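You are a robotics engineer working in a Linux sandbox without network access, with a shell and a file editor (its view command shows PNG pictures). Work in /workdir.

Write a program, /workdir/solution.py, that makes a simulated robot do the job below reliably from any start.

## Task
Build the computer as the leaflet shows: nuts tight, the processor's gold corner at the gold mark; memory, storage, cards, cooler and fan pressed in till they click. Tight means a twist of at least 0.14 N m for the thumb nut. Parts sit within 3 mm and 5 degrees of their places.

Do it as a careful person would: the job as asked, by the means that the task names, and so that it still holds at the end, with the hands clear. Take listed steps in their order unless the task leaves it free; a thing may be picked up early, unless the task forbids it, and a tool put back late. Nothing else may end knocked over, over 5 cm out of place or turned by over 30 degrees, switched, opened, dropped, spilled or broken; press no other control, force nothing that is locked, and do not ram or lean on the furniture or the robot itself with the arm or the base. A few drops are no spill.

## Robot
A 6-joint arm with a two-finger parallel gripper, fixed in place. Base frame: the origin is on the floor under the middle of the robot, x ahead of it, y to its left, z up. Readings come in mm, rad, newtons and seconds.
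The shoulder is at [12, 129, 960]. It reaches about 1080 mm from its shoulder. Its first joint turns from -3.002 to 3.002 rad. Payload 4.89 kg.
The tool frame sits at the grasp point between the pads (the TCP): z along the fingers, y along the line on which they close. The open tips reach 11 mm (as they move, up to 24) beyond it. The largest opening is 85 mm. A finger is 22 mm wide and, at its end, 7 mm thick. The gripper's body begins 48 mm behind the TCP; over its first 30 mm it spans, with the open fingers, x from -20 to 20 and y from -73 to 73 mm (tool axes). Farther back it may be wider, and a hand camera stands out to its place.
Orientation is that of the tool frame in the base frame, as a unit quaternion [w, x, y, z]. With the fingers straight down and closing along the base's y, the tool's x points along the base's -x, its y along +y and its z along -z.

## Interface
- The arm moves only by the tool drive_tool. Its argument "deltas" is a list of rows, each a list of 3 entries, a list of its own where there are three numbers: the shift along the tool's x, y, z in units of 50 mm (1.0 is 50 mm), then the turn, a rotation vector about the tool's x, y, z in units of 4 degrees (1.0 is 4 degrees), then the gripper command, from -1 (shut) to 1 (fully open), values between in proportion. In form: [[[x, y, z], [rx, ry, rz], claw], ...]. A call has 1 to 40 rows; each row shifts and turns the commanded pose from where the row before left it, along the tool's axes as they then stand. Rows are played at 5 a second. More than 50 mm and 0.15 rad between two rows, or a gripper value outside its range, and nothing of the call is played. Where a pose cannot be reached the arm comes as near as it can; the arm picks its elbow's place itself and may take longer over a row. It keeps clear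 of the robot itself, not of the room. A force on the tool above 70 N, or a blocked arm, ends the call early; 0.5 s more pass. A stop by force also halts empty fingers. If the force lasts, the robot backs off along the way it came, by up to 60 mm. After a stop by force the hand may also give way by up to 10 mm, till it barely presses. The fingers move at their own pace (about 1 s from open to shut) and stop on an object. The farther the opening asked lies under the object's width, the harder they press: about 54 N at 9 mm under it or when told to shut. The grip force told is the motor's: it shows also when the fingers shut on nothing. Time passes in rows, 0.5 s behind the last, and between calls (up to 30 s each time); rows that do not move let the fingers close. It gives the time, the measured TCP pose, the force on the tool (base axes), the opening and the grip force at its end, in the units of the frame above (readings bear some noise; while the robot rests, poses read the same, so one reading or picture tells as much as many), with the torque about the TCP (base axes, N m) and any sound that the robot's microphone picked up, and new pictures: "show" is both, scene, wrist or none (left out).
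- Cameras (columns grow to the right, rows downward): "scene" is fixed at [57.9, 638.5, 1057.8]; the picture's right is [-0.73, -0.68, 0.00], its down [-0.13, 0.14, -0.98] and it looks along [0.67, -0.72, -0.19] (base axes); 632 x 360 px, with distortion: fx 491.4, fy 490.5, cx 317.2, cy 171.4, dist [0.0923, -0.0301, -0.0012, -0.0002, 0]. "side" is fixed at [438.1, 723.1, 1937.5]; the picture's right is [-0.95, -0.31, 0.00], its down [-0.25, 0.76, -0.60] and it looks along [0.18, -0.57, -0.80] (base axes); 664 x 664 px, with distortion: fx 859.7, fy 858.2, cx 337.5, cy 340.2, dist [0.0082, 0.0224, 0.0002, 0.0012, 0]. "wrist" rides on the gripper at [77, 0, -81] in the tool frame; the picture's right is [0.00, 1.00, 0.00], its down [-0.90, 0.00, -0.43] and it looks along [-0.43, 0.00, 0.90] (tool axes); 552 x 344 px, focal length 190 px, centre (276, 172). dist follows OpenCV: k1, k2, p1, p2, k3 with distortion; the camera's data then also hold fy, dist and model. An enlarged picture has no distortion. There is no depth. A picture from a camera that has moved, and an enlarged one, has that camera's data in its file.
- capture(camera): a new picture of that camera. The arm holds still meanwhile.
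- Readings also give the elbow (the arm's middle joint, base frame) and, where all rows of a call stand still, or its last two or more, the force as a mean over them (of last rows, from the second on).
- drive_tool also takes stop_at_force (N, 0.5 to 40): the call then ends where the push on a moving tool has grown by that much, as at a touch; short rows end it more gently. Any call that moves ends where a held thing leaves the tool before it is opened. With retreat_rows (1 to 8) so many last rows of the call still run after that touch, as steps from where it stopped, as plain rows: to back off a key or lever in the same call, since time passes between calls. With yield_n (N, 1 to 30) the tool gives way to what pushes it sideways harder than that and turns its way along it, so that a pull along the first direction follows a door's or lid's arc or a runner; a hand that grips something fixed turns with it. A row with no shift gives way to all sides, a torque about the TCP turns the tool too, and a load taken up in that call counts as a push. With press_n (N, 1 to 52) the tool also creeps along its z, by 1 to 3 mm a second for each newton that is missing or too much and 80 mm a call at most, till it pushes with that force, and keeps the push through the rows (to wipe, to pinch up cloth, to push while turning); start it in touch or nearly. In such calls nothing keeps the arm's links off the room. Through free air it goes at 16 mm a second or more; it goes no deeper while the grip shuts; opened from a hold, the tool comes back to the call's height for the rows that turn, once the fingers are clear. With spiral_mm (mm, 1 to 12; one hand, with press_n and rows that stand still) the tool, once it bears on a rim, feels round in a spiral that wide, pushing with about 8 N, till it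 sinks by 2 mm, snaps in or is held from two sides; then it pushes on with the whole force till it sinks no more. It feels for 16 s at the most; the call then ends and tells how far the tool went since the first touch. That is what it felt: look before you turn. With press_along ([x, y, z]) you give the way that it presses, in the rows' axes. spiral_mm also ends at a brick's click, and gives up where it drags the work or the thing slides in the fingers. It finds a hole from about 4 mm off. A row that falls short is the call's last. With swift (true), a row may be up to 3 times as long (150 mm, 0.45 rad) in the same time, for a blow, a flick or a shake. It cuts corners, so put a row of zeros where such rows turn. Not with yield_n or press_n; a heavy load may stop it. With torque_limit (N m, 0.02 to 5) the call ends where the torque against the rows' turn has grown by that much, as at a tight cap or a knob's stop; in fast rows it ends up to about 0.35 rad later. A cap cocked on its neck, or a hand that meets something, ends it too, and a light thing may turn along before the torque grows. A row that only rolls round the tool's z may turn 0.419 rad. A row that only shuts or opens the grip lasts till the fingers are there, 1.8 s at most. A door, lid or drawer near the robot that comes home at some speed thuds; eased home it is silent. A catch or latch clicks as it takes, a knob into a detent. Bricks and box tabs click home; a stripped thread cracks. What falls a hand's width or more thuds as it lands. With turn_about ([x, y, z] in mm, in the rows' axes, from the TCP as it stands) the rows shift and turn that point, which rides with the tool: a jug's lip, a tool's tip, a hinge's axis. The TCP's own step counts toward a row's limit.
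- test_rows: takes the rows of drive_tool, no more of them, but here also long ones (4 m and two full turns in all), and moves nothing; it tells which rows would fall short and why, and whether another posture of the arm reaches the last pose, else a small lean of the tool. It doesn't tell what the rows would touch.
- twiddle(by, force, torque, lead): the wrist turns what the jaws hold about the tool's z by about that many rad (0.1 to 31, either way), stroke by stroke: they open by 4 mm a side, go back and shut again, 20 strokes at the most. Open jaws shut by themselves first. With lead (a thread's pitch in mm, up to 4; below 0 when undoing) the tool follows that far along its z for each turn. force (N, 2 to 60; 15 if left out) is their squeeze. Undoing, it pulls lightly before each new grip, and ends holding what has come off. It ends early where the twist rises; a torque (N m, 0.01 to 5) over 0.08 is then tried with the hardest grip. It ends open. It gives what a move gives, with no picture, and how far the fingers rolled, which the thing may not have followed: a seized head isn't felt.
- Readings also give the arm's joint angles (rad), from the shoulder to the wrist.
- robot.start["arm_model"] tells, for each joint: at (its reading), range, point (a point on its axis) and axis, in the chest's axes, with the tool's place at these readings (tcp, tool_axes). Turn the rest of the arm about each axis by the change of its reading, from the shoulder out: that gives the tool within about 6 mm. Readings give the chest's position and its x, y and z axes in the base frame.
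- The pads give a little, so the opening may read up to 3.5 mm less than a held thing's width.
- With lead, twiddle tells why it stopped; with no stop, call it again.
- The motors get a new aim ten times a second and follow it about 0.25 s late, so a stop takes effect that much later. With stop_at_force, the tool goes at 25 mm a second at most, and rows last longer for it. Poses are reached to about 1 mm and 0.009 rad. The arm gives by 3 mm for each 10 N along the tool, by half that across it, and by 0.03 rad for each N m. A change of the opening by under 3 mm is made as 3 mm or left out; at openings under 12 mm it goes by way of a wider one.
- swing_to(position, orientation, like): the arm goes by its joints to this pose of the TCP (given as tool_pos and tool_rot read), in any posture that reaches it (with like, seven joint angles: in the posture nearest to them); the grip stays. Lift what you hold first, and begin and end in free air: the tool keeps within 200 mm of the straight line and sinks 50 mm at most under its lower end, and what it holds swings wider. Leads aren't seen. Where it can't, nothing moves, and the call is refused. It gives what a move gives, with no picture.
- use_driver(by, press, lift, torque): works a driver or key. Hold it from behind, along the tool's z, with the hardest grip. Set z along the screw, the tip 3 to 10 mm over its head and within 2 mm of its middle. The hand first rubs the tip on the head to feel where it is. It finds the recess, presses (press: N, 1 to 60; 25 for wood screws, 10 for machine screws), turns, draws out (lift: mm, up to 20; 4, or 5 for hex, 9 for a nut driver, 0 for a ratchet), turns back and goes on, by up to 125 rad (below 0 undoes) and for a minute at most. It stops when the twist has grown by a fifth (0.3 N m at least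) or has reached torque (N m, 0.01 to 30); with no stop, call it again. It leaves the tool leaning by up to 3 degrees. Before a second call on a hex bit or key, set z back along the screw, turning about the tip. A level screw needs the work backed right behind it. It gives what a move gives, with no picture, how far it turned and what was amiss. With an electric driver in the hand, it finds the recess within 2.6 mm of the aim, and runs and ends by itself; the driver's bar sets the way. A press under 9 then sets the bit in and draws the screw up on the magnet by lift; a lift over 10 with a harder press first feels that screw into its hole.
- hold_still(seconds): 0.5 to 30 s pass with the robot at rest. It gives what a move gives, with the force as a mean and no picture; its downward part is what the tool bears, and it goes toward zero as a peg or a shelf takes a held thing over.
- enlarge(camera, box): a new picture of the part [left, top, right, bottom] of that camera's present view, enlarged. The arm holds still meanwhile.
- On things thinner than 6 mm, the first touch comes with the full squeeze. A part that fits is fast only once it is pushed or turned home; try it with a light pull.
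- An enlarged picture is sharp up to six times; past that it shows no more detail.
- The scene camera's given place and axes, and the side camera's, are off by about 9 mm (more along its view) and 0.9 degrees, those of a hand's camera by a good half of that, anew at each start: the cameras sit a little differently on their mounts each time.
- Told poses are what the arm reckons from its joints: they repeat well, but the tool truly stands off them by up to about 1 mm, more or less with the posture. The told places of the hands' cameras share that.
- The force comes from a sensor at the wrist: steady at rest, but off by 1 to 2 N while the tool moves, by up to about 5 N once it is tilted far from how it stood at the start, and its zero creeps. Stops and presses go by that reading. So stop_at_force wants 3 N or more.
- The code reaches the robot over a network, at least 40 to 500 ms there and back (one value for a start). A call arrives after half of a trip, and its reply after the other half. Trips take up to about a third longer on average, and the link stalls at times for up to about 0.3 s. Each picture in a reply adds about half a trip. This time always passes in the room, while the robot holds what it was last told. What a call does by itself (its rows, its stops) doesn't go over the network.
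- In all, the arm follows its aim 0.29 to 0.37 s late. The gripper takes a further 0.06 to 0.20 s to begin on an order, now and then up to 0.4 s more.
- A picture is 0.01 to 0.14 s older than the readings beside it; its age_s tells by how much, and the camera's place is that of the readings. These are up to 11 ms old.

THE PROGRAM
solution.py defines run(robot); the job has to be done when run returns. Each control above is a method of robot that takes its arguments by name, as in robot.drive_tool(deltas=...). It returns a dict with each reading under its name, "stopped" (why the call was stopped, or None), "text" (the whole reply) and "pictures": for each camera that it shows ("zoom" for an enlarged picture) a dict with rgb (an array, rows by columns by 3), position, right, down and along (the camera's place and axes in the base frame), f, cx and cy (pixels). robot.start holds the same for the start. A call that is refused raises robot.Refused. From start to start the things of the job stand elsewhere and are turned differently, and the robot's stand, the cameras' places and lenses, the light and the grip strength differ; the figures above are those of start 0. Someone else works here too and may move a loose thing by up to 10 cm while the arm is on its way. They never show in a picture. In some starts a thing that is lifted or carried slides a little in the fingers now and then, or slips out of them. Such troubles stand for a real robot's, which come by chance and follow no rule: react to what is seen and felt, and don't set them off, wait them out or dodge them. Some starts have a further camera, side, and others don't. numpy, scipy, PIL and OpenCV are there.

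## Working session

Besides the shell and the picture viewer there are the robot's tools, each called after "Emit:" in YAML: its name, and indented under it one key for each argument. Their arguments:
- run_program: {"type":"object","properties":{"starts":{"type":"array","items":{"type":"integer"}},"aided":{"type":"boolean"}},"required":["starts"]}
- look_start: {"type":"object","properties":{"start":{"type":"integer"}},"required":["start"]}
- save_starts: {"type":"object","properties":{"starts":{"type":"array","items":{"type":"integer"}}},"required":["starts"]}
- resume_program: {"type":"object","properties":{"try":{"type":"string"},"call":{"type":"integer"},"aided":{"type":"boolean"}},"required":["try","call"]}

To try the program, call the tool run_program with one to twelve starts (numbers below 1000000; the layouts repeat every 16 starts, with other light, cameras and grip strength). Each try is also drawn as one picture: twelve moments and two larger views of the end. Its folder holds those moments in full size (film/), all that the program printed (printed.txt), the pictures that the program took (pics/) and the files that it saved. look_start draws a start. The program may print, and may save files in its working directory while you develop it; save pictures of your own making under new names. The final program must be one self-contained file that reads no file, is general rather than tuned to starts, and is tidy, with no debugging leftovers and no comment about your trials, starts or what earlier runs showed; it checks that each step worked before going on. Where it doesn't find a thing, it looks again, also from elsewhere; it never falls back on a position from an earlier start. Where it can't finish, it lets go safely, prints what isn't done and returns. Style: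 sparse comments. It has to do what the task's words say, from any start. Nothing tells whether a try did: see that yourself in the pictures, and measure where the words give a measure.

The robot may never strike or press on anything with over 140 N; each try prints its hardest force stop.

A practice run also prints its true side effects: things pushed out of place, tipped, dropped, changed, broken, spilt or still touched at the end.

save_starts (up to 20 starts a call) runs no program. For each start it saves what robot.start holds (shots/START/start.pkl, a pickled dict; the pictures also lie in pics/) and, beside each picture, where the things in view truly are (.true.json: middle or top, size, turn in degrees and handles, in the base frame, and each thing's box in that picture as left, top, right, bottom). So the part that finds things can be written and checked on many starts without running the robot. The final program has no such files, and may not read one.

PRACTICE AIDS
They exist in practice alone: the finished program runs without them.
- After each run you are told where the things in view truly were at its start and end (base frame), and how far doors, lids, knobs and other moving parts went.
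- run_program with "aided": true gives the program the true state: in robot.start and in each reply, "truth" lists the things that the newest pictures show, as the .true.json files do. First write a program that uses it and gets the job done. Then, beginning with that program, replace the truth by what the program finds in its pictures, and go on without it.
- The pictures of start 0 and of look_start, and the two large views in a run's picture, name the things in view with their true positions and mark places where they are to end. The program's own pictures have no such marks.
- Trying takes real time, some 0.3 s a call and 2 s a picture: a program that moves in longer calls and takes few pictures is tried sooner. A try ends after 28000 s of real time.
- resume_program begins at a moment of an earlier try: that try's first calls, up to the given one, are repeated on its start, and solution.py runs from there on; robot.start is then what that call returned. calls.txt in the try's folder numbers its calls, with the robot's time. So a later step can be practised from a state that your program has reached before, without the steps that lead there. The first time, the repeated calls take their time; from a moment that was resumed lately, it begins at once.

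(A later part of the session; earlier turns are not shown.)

```bash
cd /workdir && cat src/c_parts.py src/d_arm.py
```

```text
# ---------------------------------------------------------------- the parts

STUDS = [(-99, -94), (99, -94), (99, 94), (-99, 94)]
TRAY_HEIGHT, STUD_TOP, SPACER_HEIGHT, BOARD_TOP, PAD_HEIGHT = 10.0, 27.5, 14.0, 1.6, 12.0
BAY, DRIVE_SLOT = (152.5, 0), (207.6, 0)
SOCKET, STORAGE_FRAME, LONG_SLOT, SHORT_SLOT = (-20, 35), (-25, -31.2), (-29.8, -56.3), (-39.9, -97.3)
MEMORY_SLOTS = [(50.3, 25.8), (75.3, 25.8)]
RACK_SLOTS = {'memory stick 1': (0, -68, 64, 0.9, 7), 'memory stick 2': (0, -28, 64, 0.9, 7),
              'network card': (-65, 18, 20, 1, 16), 'graphics card': (-15, 73, 42, 1, 7),
              'drive': (40, 18, 50, 3.7, 15)}
LEANING_BITES = {'memory stick': 10, 'network card': 12, 'graphics card': 9, 'drive': 14}
RACK_PLACES = {name: (x, y, 0) for name, (x, y, *_) in RACK_SLOTS.items()}


def tray_shape():
    s = Shape(3).rect(-117.5, 226.6, -113, 113, 0).solid(-117.5, 226.6, -113, 113, -TRAY_HEIGHT, 0)
    for x, y in STUDS:
        s.rod(x, y, 1, STUD_TOP - 2, 2.4).solid(x - 2, x + 2, y - 2, y + 2, 0, STUD_TOP)
    s.paint(PALE, (-80, 0, 80), (-90, 0, 90), 0).paint(DARK, (202.3, 213), (-40, -15, 15, 40), 18)
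    return s.walls(*BAY, 20.7, 75.6, 2.9, 0, 16).walls(*DRIVE_SLOT, 4.1, 50.6, 2.5, 0, 18)


def rack_shape():
    s = Shape(3).rect(-95, 95, -85, 85, 0).solid(-95, 95, -85, 85, -3, 0).box(-60, 61, 58, 64.3, 0, 10, foot=False)
    for x, y, length, opening, height in RACK_SLOTS.values():
        for side in (-1, 1):
            s.box(x - length, x + length, *sorted((y + side * opening, y + side * (opening + 6))), 0, height, foot=False)
    return s.paint(BLUE, (-85, -40, 0, 40, 85), (-80, -48, -5, 40), 0)


def leaflet_shape():
    s = Shape(6).rect(-210, 210, 0, 310, 0).solid(-215, 215, -2, 325, -6, 0)
    return s.paint(PALE, (-206, 206), (20, 60, 120), 0).paint(PALE, np.linspace(-200, 200, 7), 4, 0)


def board_shape():
    s = Shape().rect(-110, 110, -105, 105, BOARD_TOP).solid(-110, 110, -105, 105, 0, BOARD_TOP)
    for x, y in STUDS:
        s.circle((x, y, BOARD_TOP), 3.1)
    s.box(-109.1, -85.3, -44.7, 54.3, BOARD_TOP, 30.7).box(94.3, 105.4, -30, 30, BOARD_TOP, 15.1)
    s.box(36.3, 66, -92.3, -82.3, BOARD_TOP, 9)
    x, y = SOCKET
    s.box(x - 22.6, x + 22.6, y - 26.9, y + 26.9, BOARD_TOP, 4.2).rect(x - 17.1, x + 17.1, y - 20.6, y + 20.6, 4.7)
    s.rect(x - 5, x + 5, y - 6.1, y + 6.1, 4.7)
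    for side in (-1, 1):
        s.box(*sorted((x + 19.3 * side, x + 22 * side)), y - 25.7, y + 25.7, 4.2, 6.6, foot=False)
        for end in (y - 25.7, y + 23):
            s.box(*sorted((x + 11.3 * side, x + 19.3 * side)), end, end + 2.7, 4.2, 6.6, foot=False)
        post = x + 34 * side
        s.drum(post, y, BOARD_TOP, 15, 4.9).rod(post, y, 15, 24, 2.5).solid(post - 2, post + 2, y - 2, y + 2, 15, 26)
    for k in range(8):
        s.circle((-74, 72 - 11 * k, 9.1), 2.9).solid(-76.3, -71.7, 69.7 - 11 * k, 74.3 - 11 * k, BOARD_TOP, 9.1)
    s.walls(*STORAGE_FRAME, 40.5, 11.5, 2, BOARD_TOP, 4)
    s.walls(*LONG_SLOT, 42.5, 1.3, 2.5, BOARD_TOP, 7.8).walls(*SHORT_SLOT, 10.4, 1.2, 2.4, BOARD_TOP, 7.8)
    for slot in MEMORY_SLOTS:
        s.walls(*slot, 1.1, 64.3, 2.5, BOARD_TOP, 8.1)
    s.paint(GOLD, (x - 11, x + 11), (y - 14, y + 14), 4.7).paint(PALE, 100, (-20, 0, 20), 15.1)
    return s.paint(GREEN, (-70, 30, 90), (-75, -48, 100), BOARD_TOP)


def ring_shape(radius, foot, top, colour):
    s = Shape(1).drum(0, 0, foot, top, radius).circle((0, 0, top), 2.9).solid(-4, 4, -4, 4, 0, top)
    face, side = 0.35 * (radius + 2.9), 0.71 * radius
    return s.paint(colour, (-face, face), (-face, face), top).paint(colour, (-side, side), (-side, side), (7, 11))


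def processor_shape():
    s = Shape(1).box(-18.6, 18.6, -22.5, 22.5, 0, 1.2).box(-15.5, 15.5, -18.2, 18.2, 1.2, 4.2)
    return s.paint(GREEN, (-12, 0, 12), (-20.6, 20.6), 1.2).paint(GOLD, (-13.5, -12), (-16, -14.5), 4.2)


def pad_shape():
    return Shape(1.5).box(-28, 28, -30.2, 30.2, 0, 1.8).paint(BLUE, (-25, 25), (-27, 0, 27), 1.8)


def storage_shape():
    s = Shape(2.5).box(-39.9, 39.9, -10.9, 10.9, 0, 6).paint(COPPER, (-35, -12, 12, 35), (-6, -2, 2, 6), 14)
    for y in range(-10, 11, 4):
        s.box(-39.9, 39.9, y - 1, y + 1, 6, 14, foot=False)
    return s


def memory_shape():
    s = Shape(1.5).box(-66.3, 66.3, -2.8, 2.8, 7, 35.5).box(-50, 50, -3.1, 3.1, 29.5, 36)
    s.paint(PALE, (-40, -20, 20, 40), 0, 36).paint(NAVY, (-58, 58), 0, 35.5).paint(PALE, (-40, 0, 40), (-3.1, 3.1), 33)
    s.paint(NAVY, (-60, -30, 0, 30, 60), (-2.8, 2.8), (12, 24))
    return s.box(-64, 64, -0.7, 0.7, 0, 7)


def cooler_shape():
    s = Shape().box(-20, 20, -22, 22, 0, 5.8).box(-42, 42, -9, 9, 5.8, 8.7).box(-20, 20, -41.4, 41.4, 31.3, 105)
    s.box(20, 48.9, -43, 43, 26.8, 29.8).solid(-11, 11, -20, 20, 8.7, 31.3)
    for side in (-1, 1):
        s.circle((34 * side, 0, 5.8), 3.1).circle((34 * side, 0, 8.7), 3.1)
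        s.box(20, 48.9, *sorted((40.5 * side, 43 * side)), 29.8, 64.3, foot=False)
        s.box(46.2, 48.9, *sorted((34.7 * side, 40.5 * side)), 29.8, 64.3, foot=False)
        s.circle((9, 28.5 * side, 105), 3).circle((-9, 28.5 * side, 105), 3)
    s.paint(COPPER, (-12, 0, 12), (-22, 22), 3).paint(COPPER, (-12, 12), (-14, 14), 0)
    s.paint(COPPER, (-9, 9), (-28.5, 28.5), 105)
    return s.paint(DARK, (27, 42), (-43, 43), (36, 58)).paint(DARK, 35, (-25, 0, 25), (26.8, 29.8))


def fan_shape():
    s = Shape().box(-12.5, 12.5, -39.7, 39.7, -39.7, 39.7)
    s.paint(BROWN, (-12.5, 12.5), (-14, 0, 14), (-14, 0, 14)).paint(PALE, (-12.5, 12.5), (-35, 35), (-35, 35))
    s.paint(PALE, 0, (-25, 25), (-39.7, 39.7)).paint(PALE, 0, (-39.7, 39.7), (-25, 25))
    return s.circle((-12.5, 0, 0), 37.7, Y, Z).circle((12.5, 0, 0), 37.7, Y, Z)


def blades_shape():
    """The fan's leading edges, which show where its top is."""
    s = Shape().solid(-9, 9, -39, 39, -39, 39)
    for k in range(9):
        for face in (UPRIGHT, turn(Y, np.pi)):
            s.line(*apply(face @ turn(X, (10 + 40 * k) * DEG), [(-11, -14, 6.5), (-11, -35, 6.5)]))
    return s


def graphics_shape():
    s = Shape(1.5).box(-50, 85, -0.8, 0.8, 8, 68).box(-44.5, 81.5, -15.5, -0.8, 10, 68).rect(-40, 78, -15.4, -3, 68.2)
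    s.paint(COPPER, (-30, 0, 30, 70), -9, 68.2).paint(DARK, (-40, 18, 77), -15.5, (16, 58))
    return s.box(-52, -50, -17.2, 1.5, 8, 77).box(-42, 42, -0.8, 0.8, 0, 8)


def network_shape():
    s = Shape(1).box(-35, 25, -0.8, 0.8, 8, 58).box(-20, 15, -3.8, -0.8, 25, 53)
    s.paint(RED, (-28, 20), (-0.8, 0.8), (20, 35, 50))
    return s.box(-37, -35, -5.8, 1.8, 8, 70).box(-10, 10, -0.8, 0.8, 0, 8)


def drive_shape():
    s = Shape(1.5).box(-49.8, 49.8, -3.5, 3.5, 0, 69.7)
    for y in (-3.5, 3.5):
        s.loop([(-35.3, y, 24.7), (35.3, y, 24.7), (35.3, y, 61.5), (-35.3, y, 61.5)])
    return s.paint(GOLD, (-25, 0, 25), (-3.5, 3.5), 57).paint(DARK, (-43, 43), (-3.5, 3.5), (30, 60))


def supply_shape():
    s = Shape().box(-19.7, 19.7, -74.8, 74.8, 0, 81.7).paint(DARK, (-12, 12), (-65, -22, 22, 65), 81.7)
    return s.paint(DARK, (-19.7, 19.7), (-65, 65), (15, 70)).paint(DARK, 0, (-74.8, 74.8), (15, 70))


UPRIGHT = np.eye(4)
OVER = turn(X, np.pi)
SIDES = [turn(X, side * 90 * DEG) for side in (-1, 1)]
END = turn(Y, 90 * DEG)
COOLER_SIDES = [turn(Y, -0.045) @ side for side in SIDES]


class Part:
    """A thing on the bench. Rests are the turns in which it can lie; stands need careful putting down. Each sign is a way it may be laid out: its turn,
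    the point whose colour (cue) gives it away, and how far that point may be from the patch of colour, whose area
    lies within bounds. Fold is its symmetry about its own vertical, 0 if it is round. Last is its pose when it went
    missing, and misses counts how often each grip has failed on it."""

    def __init__(self, name, shape, fold, rests, cue=None, bounds=None, signs=(), stands=()):
        self.name, self.shape, self.fold, self.rests, self.stands = name, shape, fold, rests, list(stands)
        self.cue, self.bounds, self.signs = cue, bounds, signs
        self.kind = name.rstrip(' 1234')
        self.T, self.last, self.fixed, self.racked, self.vouched = None, None, False, False, False
        self.misses = collections.Counter()
        self.alike = [turn(Z, a) for a in np.linspace(0, 2 * np.pi, fold or 18, endpoint=False)]
        if self.kind == 'spacer':
            self.alike += [shift(z=SPACER_HEIGHT) @ OVER @ S for S in self.alike]

    @property
    def middle(self):
        return apply(self.T, self.shape.middle)

    @property
    def radius(self):
        return np.linalg.norm(self.shape.corners(UPRIGHT) - self.shape.middle, axis=1).max()

    def yaws(self, rest, count):
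        """Evenly spaced turns about the vertical, without those that leave it lying as before."""
        if not self.fold and abs(rest[2, 2]) > 0.99:
            return [0.0]
        twice = any(gap(pose(rotation=(rest @ S)[:3, :3]), turn(Z, np.pi) @ rest)[1] < 0.01 for S in self.alike)
        return np.arange(count // (1 + twice)) * 2 * np.pi / count

    def forget(self):
        self.T, self.last, self.racked = None, self.last if self.T is None else self.T, False

    def resting(self, rest):
        """The pose in which it lies that way on the origin."""
        x, y, _ = apply(rest, self.shape.middle)
        return shift(-x, -y, -self.shape.corners(rest)[:, 2].min()) @ rest


def make_parts():
    parts = [
        Part('tray', tray_shape(), 1, [], BLACK, (1100, 6000), [(UPRIGHT, (*DRIVE_SLOT, 10), 12)]),
        Part('rack', rack_shape(), 1, [], BLUE, (15000, 60000), [(UPRIGHT, (0, 0, 0), 40)]),
        Part('mainboard', board_shape(), 1, [UPRIGHT], GOLD, (700, 3000), [(UPRIGHT, (*SOCKET, 4.7), 6)]),
        Part('pad', pad_shape(), 2, [], BLUE, (300, 8000), [(UPRIGHT, (0, 0, 2), 14)]),
        Part('processor', processor_shape(), 1, [UPRIGHT, OVER], GOLD, (15, 150), [(UPRIGHT, (-12.5, -15, 4.2), 5)]),
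        Part('storage module', storage_shape(), 2, [UPRIGHT, SIDES[0], OVER], COPPER, (900, 5000),
             [(UPRIGHT, (0, 0, 9), 14)]),
        Part('fan', fan_shape(), 2, [END, UPRIGHT, SIDES[0], OVER], BROWN, (400, 8000),
             [(END, (-10, 0, 0), 16), (UPRIGHT, (0, 0, 0), 24)]),
        Part('power supply', supply_shape(), 2, [UPRIGHT, END, SIDES[0]], BLACK, (3000, 45000),
             [(UPRIGHT, (0, 0, 50), 50)]),
        Part('memory stick 1', memory_shape(), 2, SIDES[:1], stands=[END]),
        Part('memory stick 2', memory_shape(), 2, SIDES[:1], stands=[END]),
        Part('network card', network_shape(), 1, SIDES, stands=[inv(END)]),
        Part('graphics card', graphics_shape(), 1, SIDES, stands=[inv(END)]),
        Part('drive', drive_shape(), 2, SIDES[:1], stands=[END])]
    for k in range(1, 5):
        parts += [Part(f'nut {k}', ring_shape(10.4, 5.6, 14.8, RED), 0, [UPRIGHT, END, OVER], RED, (120, 1100),
                       [(UPRIGHT, (0, 0, 9), 8)]),
                  Part(f'spacer {k}', ring_shape(6.4, 0, SPACER_HEIGHT, GOLD), 0, [UPRIGHT, END], GOLD, (40, 600),
                       [(UPRIGHT, (0, 0, 8), 6)])]
    parts.append(Part('cooler', cooler_shape(), 1, [UPRIGHT, *COOLER_SIDES, END, turn(Y, -77 * DEG), OVER], COPPER,
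                      (15, 4000), [(side, (0, 0, 10), 22) for side in COOLER_SIDES]
                      + [(UPRIGHT, (9, 28.5, 105), 6), (UPRIGHT, (0, 0, 8), 22)]))
    return {part.name: part for part in parts}


class Seat:
    """Where a part belongs on its base. It meets its guides at depth above that, and is in them below inside.
    One with a tab goes into a narrow slot along its x. One that has to pass close by its base is held aside till
    then."""

    def __init__(self, name, base, T, depth, inside, clicks=False, tab=False, aside=0.0):
        self.name, self.base, self.T, self.depth, self.inside = name, base, T, depth, inside
        self.clicks, self.tab, self.aside = clicks, tab, aside


def make_seats():
    """In the order of the leaflet."""
    across, board_level = 90 * DEG, SPACER_HEIGHT + BOARD_TOP
    seats = [Seat(f'spacer {k}', 'tray', shift(*stud), STUD_TOP, 3) for k, stud in enumerate(STUDS, 1)]
    seats.append(Seat('mainboard', 'tray', shift(z=SPACER_HEIGHT), STUD_TOP - SPACER_HEIGHT, 3))
    seats += [Seat(f'nut {k}', 'tray', shift(*stud, board_level), STUD_TOP - board_level, 8.5)
              for k, stud in enumerate(STUDS, 1)]
    seats.append(Seat('storage module', 'mainboard', shift(*STORAGE_FRAME, BOARD_TOP), 2.4, 2, clicks=True))
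    seats.append(Seat('processor', 'mainboard', shift(*SOCKET, 4.6), 2.0, 1.2))
    seats += [Seat(f'memory stick {k}', 'mainboard', flat(*slot, BOARD_TOP, across), 6.5, 1.5, clicks=True, tab=True)
              for k, slot in enumerate(MEMORY_SLOTS, 1)]
    return seats + [
        Seat('cooler', 'mainboard', shift(*SOCKET, 8.8), 13.4, 7, clicks=True),
        Seat('fan', 'cooler', shift(33, 0, 69.5), 35.5, 16, clicks=True, aside=6),
        Seat('network card', 'mainboard', shift(*SHORT_SLOT, BOARD_TOP), 6.3, 1.5, clicks=True, tab=True),
        Seat('graphics card', 'mainboard', shift(*LONG_SLOT, BOARD_TOP), 6.3, 3, clicks=True, tab=True),
        Seat('drive', 'tray', flat(*DRIVE_SLOT, 0, across), 18.0, 3, tab=True),
        Seat('power supply', 'tray', shift(*BAY), 16.0, 3)]


# ---------------------------------------------------------------- the arm

CAMERA = pose((77.1, 0, -81.7), [[0, -0.90288, -0.42989], [1, 0, 0], [0, -0.42989, 0.90288]])
DOWN = pose(rotation=np.diag([-1.0, 1, -1]))
SHOULDER = np.array([60.0, 0, 960])
UPPER_ARM, FOREARM, WRIST_SIDE, WRIST_AHEAD, WRIST_TO_TCP = 425.0, 392.0, 134.0, 100.0, 242.0
UPPER_ARM_SIDE, PEDESTAL_ROOM = 138.0, 335.0
HAND_SPOTS = np.array([(0, 0, -170), (0, 0, -120), (0, 0, -70), (85, 0, -100)])
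FOREARM_ROOM = np.array([123, 123, 123, 85])
FULL_OPEN = 85.0
GIVE = 0.15


def hand(yaw, tilt=0.0):
    """The tool's turn with the camera looking toward yaw and the fingers leaning that way by tilt."""
    return turn(Z, yaw) @ turn(Y, -tilt) @ DOWN


def bearing(point):
    return np.arctan2(point[1] - SHOULDER[1], point[0] - SHOULDER[0])


def tip_reach(width):
    return np.interp(width, (0, 15, 25, 40, 55, 70, 85.3), (24.3, 24.6, 24.3, 23.0, 20.4, 16.5, 11.1))


@functools.lru_cache(None)
def hand_shape(width):
    s, half, tip = Shape(), width / 2, tip_reach(width)
    bent = 0.8 * (1 - width / FULL_OPEN)
    knuckle = 37 + 31.5 * np.cos(bent) + 4 * np.sin(bent), -93 + 31.5 * np.sin(bent) - 4 * np.cos(bent)
    link = np.linspace((half + 33, tip - 52), knuckle, 4)
    solids = [(6, 0, 7.3, 38, 0), (9.3, 0, 7.3, 38, 1.7), (11, 0, 7.3, 38, 5), (7.5, 7, 14.5, 42, 6),
              (14, 1, 20, 50, 37), (19.5, 1, 33, 52, 42)]
    solids += [(19.5, 1, max(a[0], b[0]) - half, tip - b[1] + 6, tip - a[1]) for a, b in zip(link, link[1:])]
    for x, inner, outer, back, front in solids:
        for side in (-1, 1):
            s.solid(-x, x, *sorted((side * (half + inner), side * (half + outer))), tip - back, tip - front)
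    s.solid(-20, 20, -half - 1, half + 1, -100, -48)
    s.solid(-39, 39, -28, 28, -290, -88).solid(-28, 28, -42, 42, -290, -70)
    return s.solid(-57, -28, -25, 25, -135, -80)


CAMERA_BODY = Shape().solid(63, 102, -17, 17, -123, -77).solid(30, 70, -8, 8, -138, -105)


def posture(T):
    """Joint angles, spare reach, and the points along the arm for a tool pose; None if out of reach."""
    z = T[:3, 2]
    wrist = T[:3, 3] - WRIST_TO_TCP * z - SHOULDER
    radius = np.hypot(*wrist[:2])
    if radius < 2 * WRIST_SIDE:
        return None
    pan = np.arctan2(wrist[1], wrist[0]) - np.arcsin(WRIST_SIDE / radius)
    out, left = np.array([np.cos(pan), np.sin(pan), 0]), np.array([-np.sin(pan), np.cos(pan), 0])
    if abs(z @ left) > 0.93:
        return None
    ahead = unit(cross(z, left))
    inner = wrist - WRIST_AHEAD * ahead - WRIST_SIDE * left
    span = np.linalg.norm(inner)
    spare = UPPER_ARM + FOREARM - span
    if spare < 1 or span < 200 or (inner[2] < -50 and inner @ out < PEDESTAL_ROOM):
        return None
    bend = np.arccos((span ** 2 - UPPER_ARM ** 2 - FOREARM ** 2) / (2 * UPPER_ARM * FOREARM))
    lift = np.arctan2(inner @ out, inner[2]) - np.arctan2(FOREARM * np.sin(bend), UPPER_ARM + FOREARM * np.cos(bend))
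    pitch = lift + bend + np.arctan2(ahead[2], ahead @ out)
    roll = np.arctan2(T[:3, 1] @ ahead, T[:3, 1] @ cross(ahead, z))
    if not -1.0 < pitch < 4.65:
        return None
    elbow = UPPER_ARM * (np.sin(lift) * out + np.cos(lift) * Z)
    spots, forearm = apply(T, HAND_SPOTS) - SHOULDER - elbow, (inner - elbow) / FOREARM
    if np.any(np.linalg.norm(spots - np.clip(spots @ forearm, 0, FOREARM)[:, None] * forearm, axis=1) < FOREARM_ROOM):
        return None
    joints = np.array([pan, lift, bend, pitch, np.arccos(z @ left), roll])
    points = [UPPER_ARM_SIDE * left, elbow + UPPER_ARM_SIDE * left, elbow, inner, inner + WRIST_SIDE * left, wrist]
    return joints, spare, SHOULDER + np.array(points)


def tool_pose(joints):
    pan, lift, bend, pitch, swing, roll = joints
    out, left = np.array([np.cos(pan), np.sin(pan), 0]), np.array([-np.sin(pan), np.cos(pan), 0])
    upper, fore = (np.sin(a) * out + np.cos(a) * Z for a in (lift, lift + bend))
    ahead = np.cos(pitch - lift - bend) * out + np.sin(pitch - lift - bend) * Z
    z = np.cos(swing) * left + np.sin(swing) * cross(left, ahead)
    y = np.sin(roll) * ahead + np.cos(roll) * cross(ahead, z)
    wrist = SHOULDER + UPPER_ARM * upper + FOREARM * fore + WRIST_SIDE * left + WRIST_AHEAD * ahead
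    return pose(wrist + WRIST_TO_TCP * z, np.stack([cross(y, z), y, z], 1))


def between(A, B, step=44.0, angle=0.13):
    """Poses on the straight line from A to B, without A."""
    distance, turned = gap(A, B)
    count = max(1, int(np.ceil(max(distance / step, turned / angle))))
    return [blend(A, B, t) for t in np.arange(1, count + 1) / count]


def polyline(*poses, step=44.0, angle=0.13):
    return [T for A, B in zip(poses, poses[1:]) if not np.allclose(A, B) for T in between(A, B, step, angle)]


def sweep(A, B, step):
    """Poses from A to B with all joints turning evenly."""
    a, b = posture(A)[0], posture(B)[0]
    coarse = [tool_pose(a + t * (b - a)) for t in np.linspace(0, 1, 7)]
    count = 1 + int(6 * max(np.max(np.divide(gap(P, Q), (step, 0.12))) for P, Q in zip(coarse, coarse[1:])))
    return [tool_pose(a + t * (b - a)) for t in np.arange(1, count + 1) / count]


def followable(path):
    """Whether the arm reaches all these poses without unwinding its wrist on the way."""
    postures = [posture(T) for T in path]
    if any(found is None for found in postures):
        return False
    rolls = np.array([found[0][5] for found in postures])
    return np.abs(rolls).max() < 3.03 and np.abs(np.diff(rolls)).max(initial=0) < 1


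def lifted(T, height=0.0, least=0):
    """T raised by height, and drawn in toward the robot by least; then moved in, out or up as its reach needs."""
    inward = -unit((T[:3, 3] - SHOULDER) * (1, 1, 0))
    for more in range(0, 300, 4):
        for way in (inward, Z, -inward):
            up = shift(*(inward * least + way * more + Z * height)) @ T
            found = posture(up)
            if found is not None and found[1] >= 3:
                return up
    raise Failed('a place is out of reach')


def hand_boxes(T, width):
    return np.concatenate([hand_shape(round(width)).boxes(T), CAMERA_BODY.boxes(T)])


def robot_boxes(T, width):
    points = (posture(T) or posture(lifted(T)))[2]
    links = []
    for a, b, radius in zip(points, points[1:], (50, 50, 32, 30, 30)):
        along = unit(b - a)
        across = unit(cross(along, (0.1, 0.2, 1)))
        halves = np.linalg.norm(b - a) / 2 + 30, 11, 11
        links.append([(a + b) / 2, along, across, cross(along, across), halves, (radius,) * 3])
    return np.concatenate([hand_boxes(T, width), links])


def robot_screens(T, width):
    return [(Shape().solid(*np.outer(box[4] + box[5] + 1, (-1, 1)).ravel()), pose(box[0], box[1:4].T))
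            for box in robot_boxes(T, width)]


def lowest(boxes):
    return (boxes[:, 0, 2] - np.abs(boxes[:, 1:4, 2] * boxes[:, 4]).sum(1) - boxes[:, 5, 2]).min()


def clearance(A, B, most=30.0):
    """A lower bound of the distance from the boxes A to the unrounded boxes B, negative where they overlap."""
    offset = B[None, :, 0] - A[:, None, 0]
    outside = np.maximum(np.abs(np.einsum('abk,bjk->abj', offset, B[:, 1:4])) - B[:, 4], 0)
    i, j = np.nonzero(np.linalg.norm(outside, axis=2) < most + np.linalg.norm(A[:, 4] + A[:, 5], axis=1)[:, None])
    if not len(i):
        return most
    a, b = A[i, 1:4], B[j, 1:4]
    crossed = np.cross(a[:, :, None], b[:, None]).reshape(-1, 9, 3)
    axes = np.concatenate([a, b, crossed / (np.linalg.norm(crossed, axis=2, keepdims=True) + 1e-9)], 1)
    spans = np.concatenate([a * A[i, 4, :, None], b * B[j, 4, :, None]], 1)
    apart = np.abs(axes @ offset[i, j, :, None])[..., 0] - np.abs(axes @ spans.transpose(0, 2, 1)).sum(2)
    return min(most, (np.where(np.abs(axes).sum(2) > 0.5, apart, -np.inf).max(1) - A[i, 5, 0]).min())


class Camera:
    """A camera's lens as told, and the corrections found for its place (mount) and its colour cast (white)."""

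    def __init__(self, name, picture):
        self.name, self.told, self.size = name, camera_pose(picture), np.array(picture['rgb'].shape[1::-1], float)
        self.f, self.centre = picture['f'], np.array([picture['cx'], picture['cy']])
        self.distortion = picture.get('dist', (0, 0))[:2]
        self.mount, self.white = np.eye(4), np.ones(3)

    def frame(self, told, points, margin, most):
        """The zoom and the middle of a picture that holds these points with a margin around them."""
        local = apply(inv(told @ self.mount), points)
        depth = np.maximum(local[:, 2:], 20)
        slope = local[:, :2] / depth
        spread = np.minimum((slope ** 2).sum(1, keepdims=True), 1)
        uv = self.f * slope * (1 + self.distortion[0] * spread + self.distortion[1] * spread ** 2) + self.centre
        border = self.f * margin / depth
        low, high = np.maximum((uv - border).min(0), 0), np.minimum((uv + border).max(0), self.size)
        return min(most, *(self.size / np.maximum(high - low, 1))), (low + high) / 2

    def balance(self, views):
        white = np.median([view.rgb[::4, ::4] for view in views], axis=(0, 1, 2))
        self.white[:] = white / white.mean()


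class Arm:
    """Tracks the commanded pose (aim) beside the measured one (at), and counts the catches heard to hold."""

    def __init__(self, robot):
        self.robot = robot
        pictures = robot.start['pictures']
        pictures = {**pictures, **LENSES}  # dev
        self.wrist, self.scene = Camera('wrist', pictures['wrist']), Camera('scene', pictures['scene'])
        self.caught, self.loosened, self.settled, self.least_width = 0, False, 1, 0
        self.read(robot.start)
        self.aim, self.opening = self.at.copy(), FULL_OPEN

    def read(self, reply):
        w, x, y, z = reply['tool_rot']
        self.at = pose(reply['tool_pos'], Rotation.from_quat([x, y, z, w]).as_matrix())
        self.width, self.text, self.stopped = reply['width'], reply['text'], reply['stopped']
        self.force, self.torque = np.array(reply.get('mean force', reply['ft_force'])), np.array(reply['wrist_torque'])
        self.grip_force = reply['grip_force']  # dev
        self.listen(reply)

    def listen(self, reply):
        for line in reply['text'].splitlines():
            if line.startswith('heard'):
                self.caught += line.count('snap') - line.count('pop')
                self.loosened |= 'pop' in line

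    def play(self, path, **options):
        """Drives through the poses; False if something stopped it."""
        for first in range(0, len(path), 40):
            part = [self.aim] + path[first:first + 40]
            steps = [as_six(inv(A) @ B) for A, B in zip(part, part[1:])]
            claw = float(np.clip(2 * self.opening / FULL_OPEN - 1, -1, 1))
            rows = [[(s[:3] / 50).tolist(), (s[3:] / (4 * DEG)).tolist(), claw] for s in steps]
            try:
                self.read(self.robot.drive_tool(deltas=rows, **options))
            except self.robot.Refused as refusal:
                raise Failed(f'a move was refused: {refusal}') from None
            log('play', self, part, options)  # dev
            self.aim = part[-1]
            short = bool(self.stopped) or 'out of reach' in self.text
            if short or 'press_n' in options:
                self.aim, self.settled = self.at.copy(), 0
            if "on the row's line" in self.text:
                fine = [T for A, B in zip(part, part[1:]) for T in between(A, B, 0.2, 0.002)]
                self.aim = min(fine, key=lambda T: np.dot(gap(T, self.at), (1, 30)))
            if self.least_width > 0 and (self.width < self.least_width or 'left the tool' in self.text):
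                raise Lost('it slipped from the fingers')
            if short:
                return False
        return True

    def line(self, *targets, step=44.0, angle=0.13, rest=0, **options):
        return self.play(polyline(self.aim, *targets, step=step, angle=angle) + [targets[-1]] * rest, **options)

    def glide(self, path, **options):
        """A move through free air that ends at rest. Where it ends tells what the arm truly aims at."""
        goal = path[-1]
        for _ in range(3):
            if not self.play(path + [goal], **options):
                raise Failed('the arm was stopped on its way')
            distance, angle = gap(self.at, goal)
            off = distance > 1.8 or angle > 0.018
            self.settled = 1 if off else min(self.settled + 1, 4)
            self.aim = blend(self.aim, self.at, 1 / self.settled)
            if not off:
                break
            path = between(self.aim, goal)

    def move(self, *targets, step=44.0, **options):
        self.glide(polyline(self.aim, *targets, step=step) or [self.aim], **options)

    def push(self, force, rows, sideways=(0, 0, 0), **options):
        """Pushes straight down till the wrist reads that force, and meanwhile shifts sideways."""
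        path = [shift(*np.multiply(sideways, (k + 1) / rows)) @ self.aim for k in range(rows)]
        self.play(path, press_n=float(np.clip(force, 1, 52)), press_along=(-self.aim[2, :3]).tolist(), **options)

    def press(self, force, idle):
        """Brings the downward push to that force and gives way to side loads; idle is the reading in free air."""
        more, along = idle[2] + force - self.force[2], self.aim[:3, 2]
        side = (self.force - idle) * (1, 1, 0)
        side *= min(1, np.linalg.norm(side) / 4)
        self.push(idle[2] + force, 2 + int(abs(more) / 6), GIVE * (side - more * along[2] * along * (1, 1, 0)))

    def moment(self, point, idle):
        """The moment about a point of what loads the tool; idle is the force and the torque read without it."""
        return self.torque - idle[1] + cross(self.at[:3, 3] - point, self.force - idle[0]) / 1000

    def ease(self, idle):
        for _ in range(3):
            if self.force[2] > max(1, idle[2] + 1) + 2.5:
                self.press(1, idle)

    def grip(self, opening):
        self.opening = float(np.clip(opening, 0, FULL_OPEN))
        self.play([self.aim] * 2)

    def shoot(self, camera, zoom, at):
        half = camera.size / 2 / max(zoom, 1.01)
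        at = np.clip(at, half, camera.size - half)
        reply = self.robot.enlarge(camera=camera.name, box=np.r_[at - half, at + half].tolist())
        self.listen(reply)
        return reply['pictures']['zoom']

    def look(self, zoom=1.0, at=(0, 0)):
        """A picture from the hand's camera, enlarged about a pixel."""
        screens = [(hand_shape(round(self.width)), self.at)]
        view = View(self.shoot(self.wrist, zoom, at), self.at, screens, self.wrist.mount, self.wrist.white)
        log('look', self, view)  # dev
        return view

    def look_at(self, points, margin=8.0):
        return self.look(*self.wrist.frame(self.at @ CAMERA, points, margin, 5))

    def watch(self, points, margin):
        """A picture of these points from the fixed camera, with a mount of its own."""
        picture = self.shoot(self.scene, *self.scene.frame(self.scene.told, points, margin, 6))
        view = View(picture, self.at, robot_screens(self.at, self.width), self.scene.mount.copy(), self.scene.white)
        log('look', self, view, True)  # dev
        return view
```

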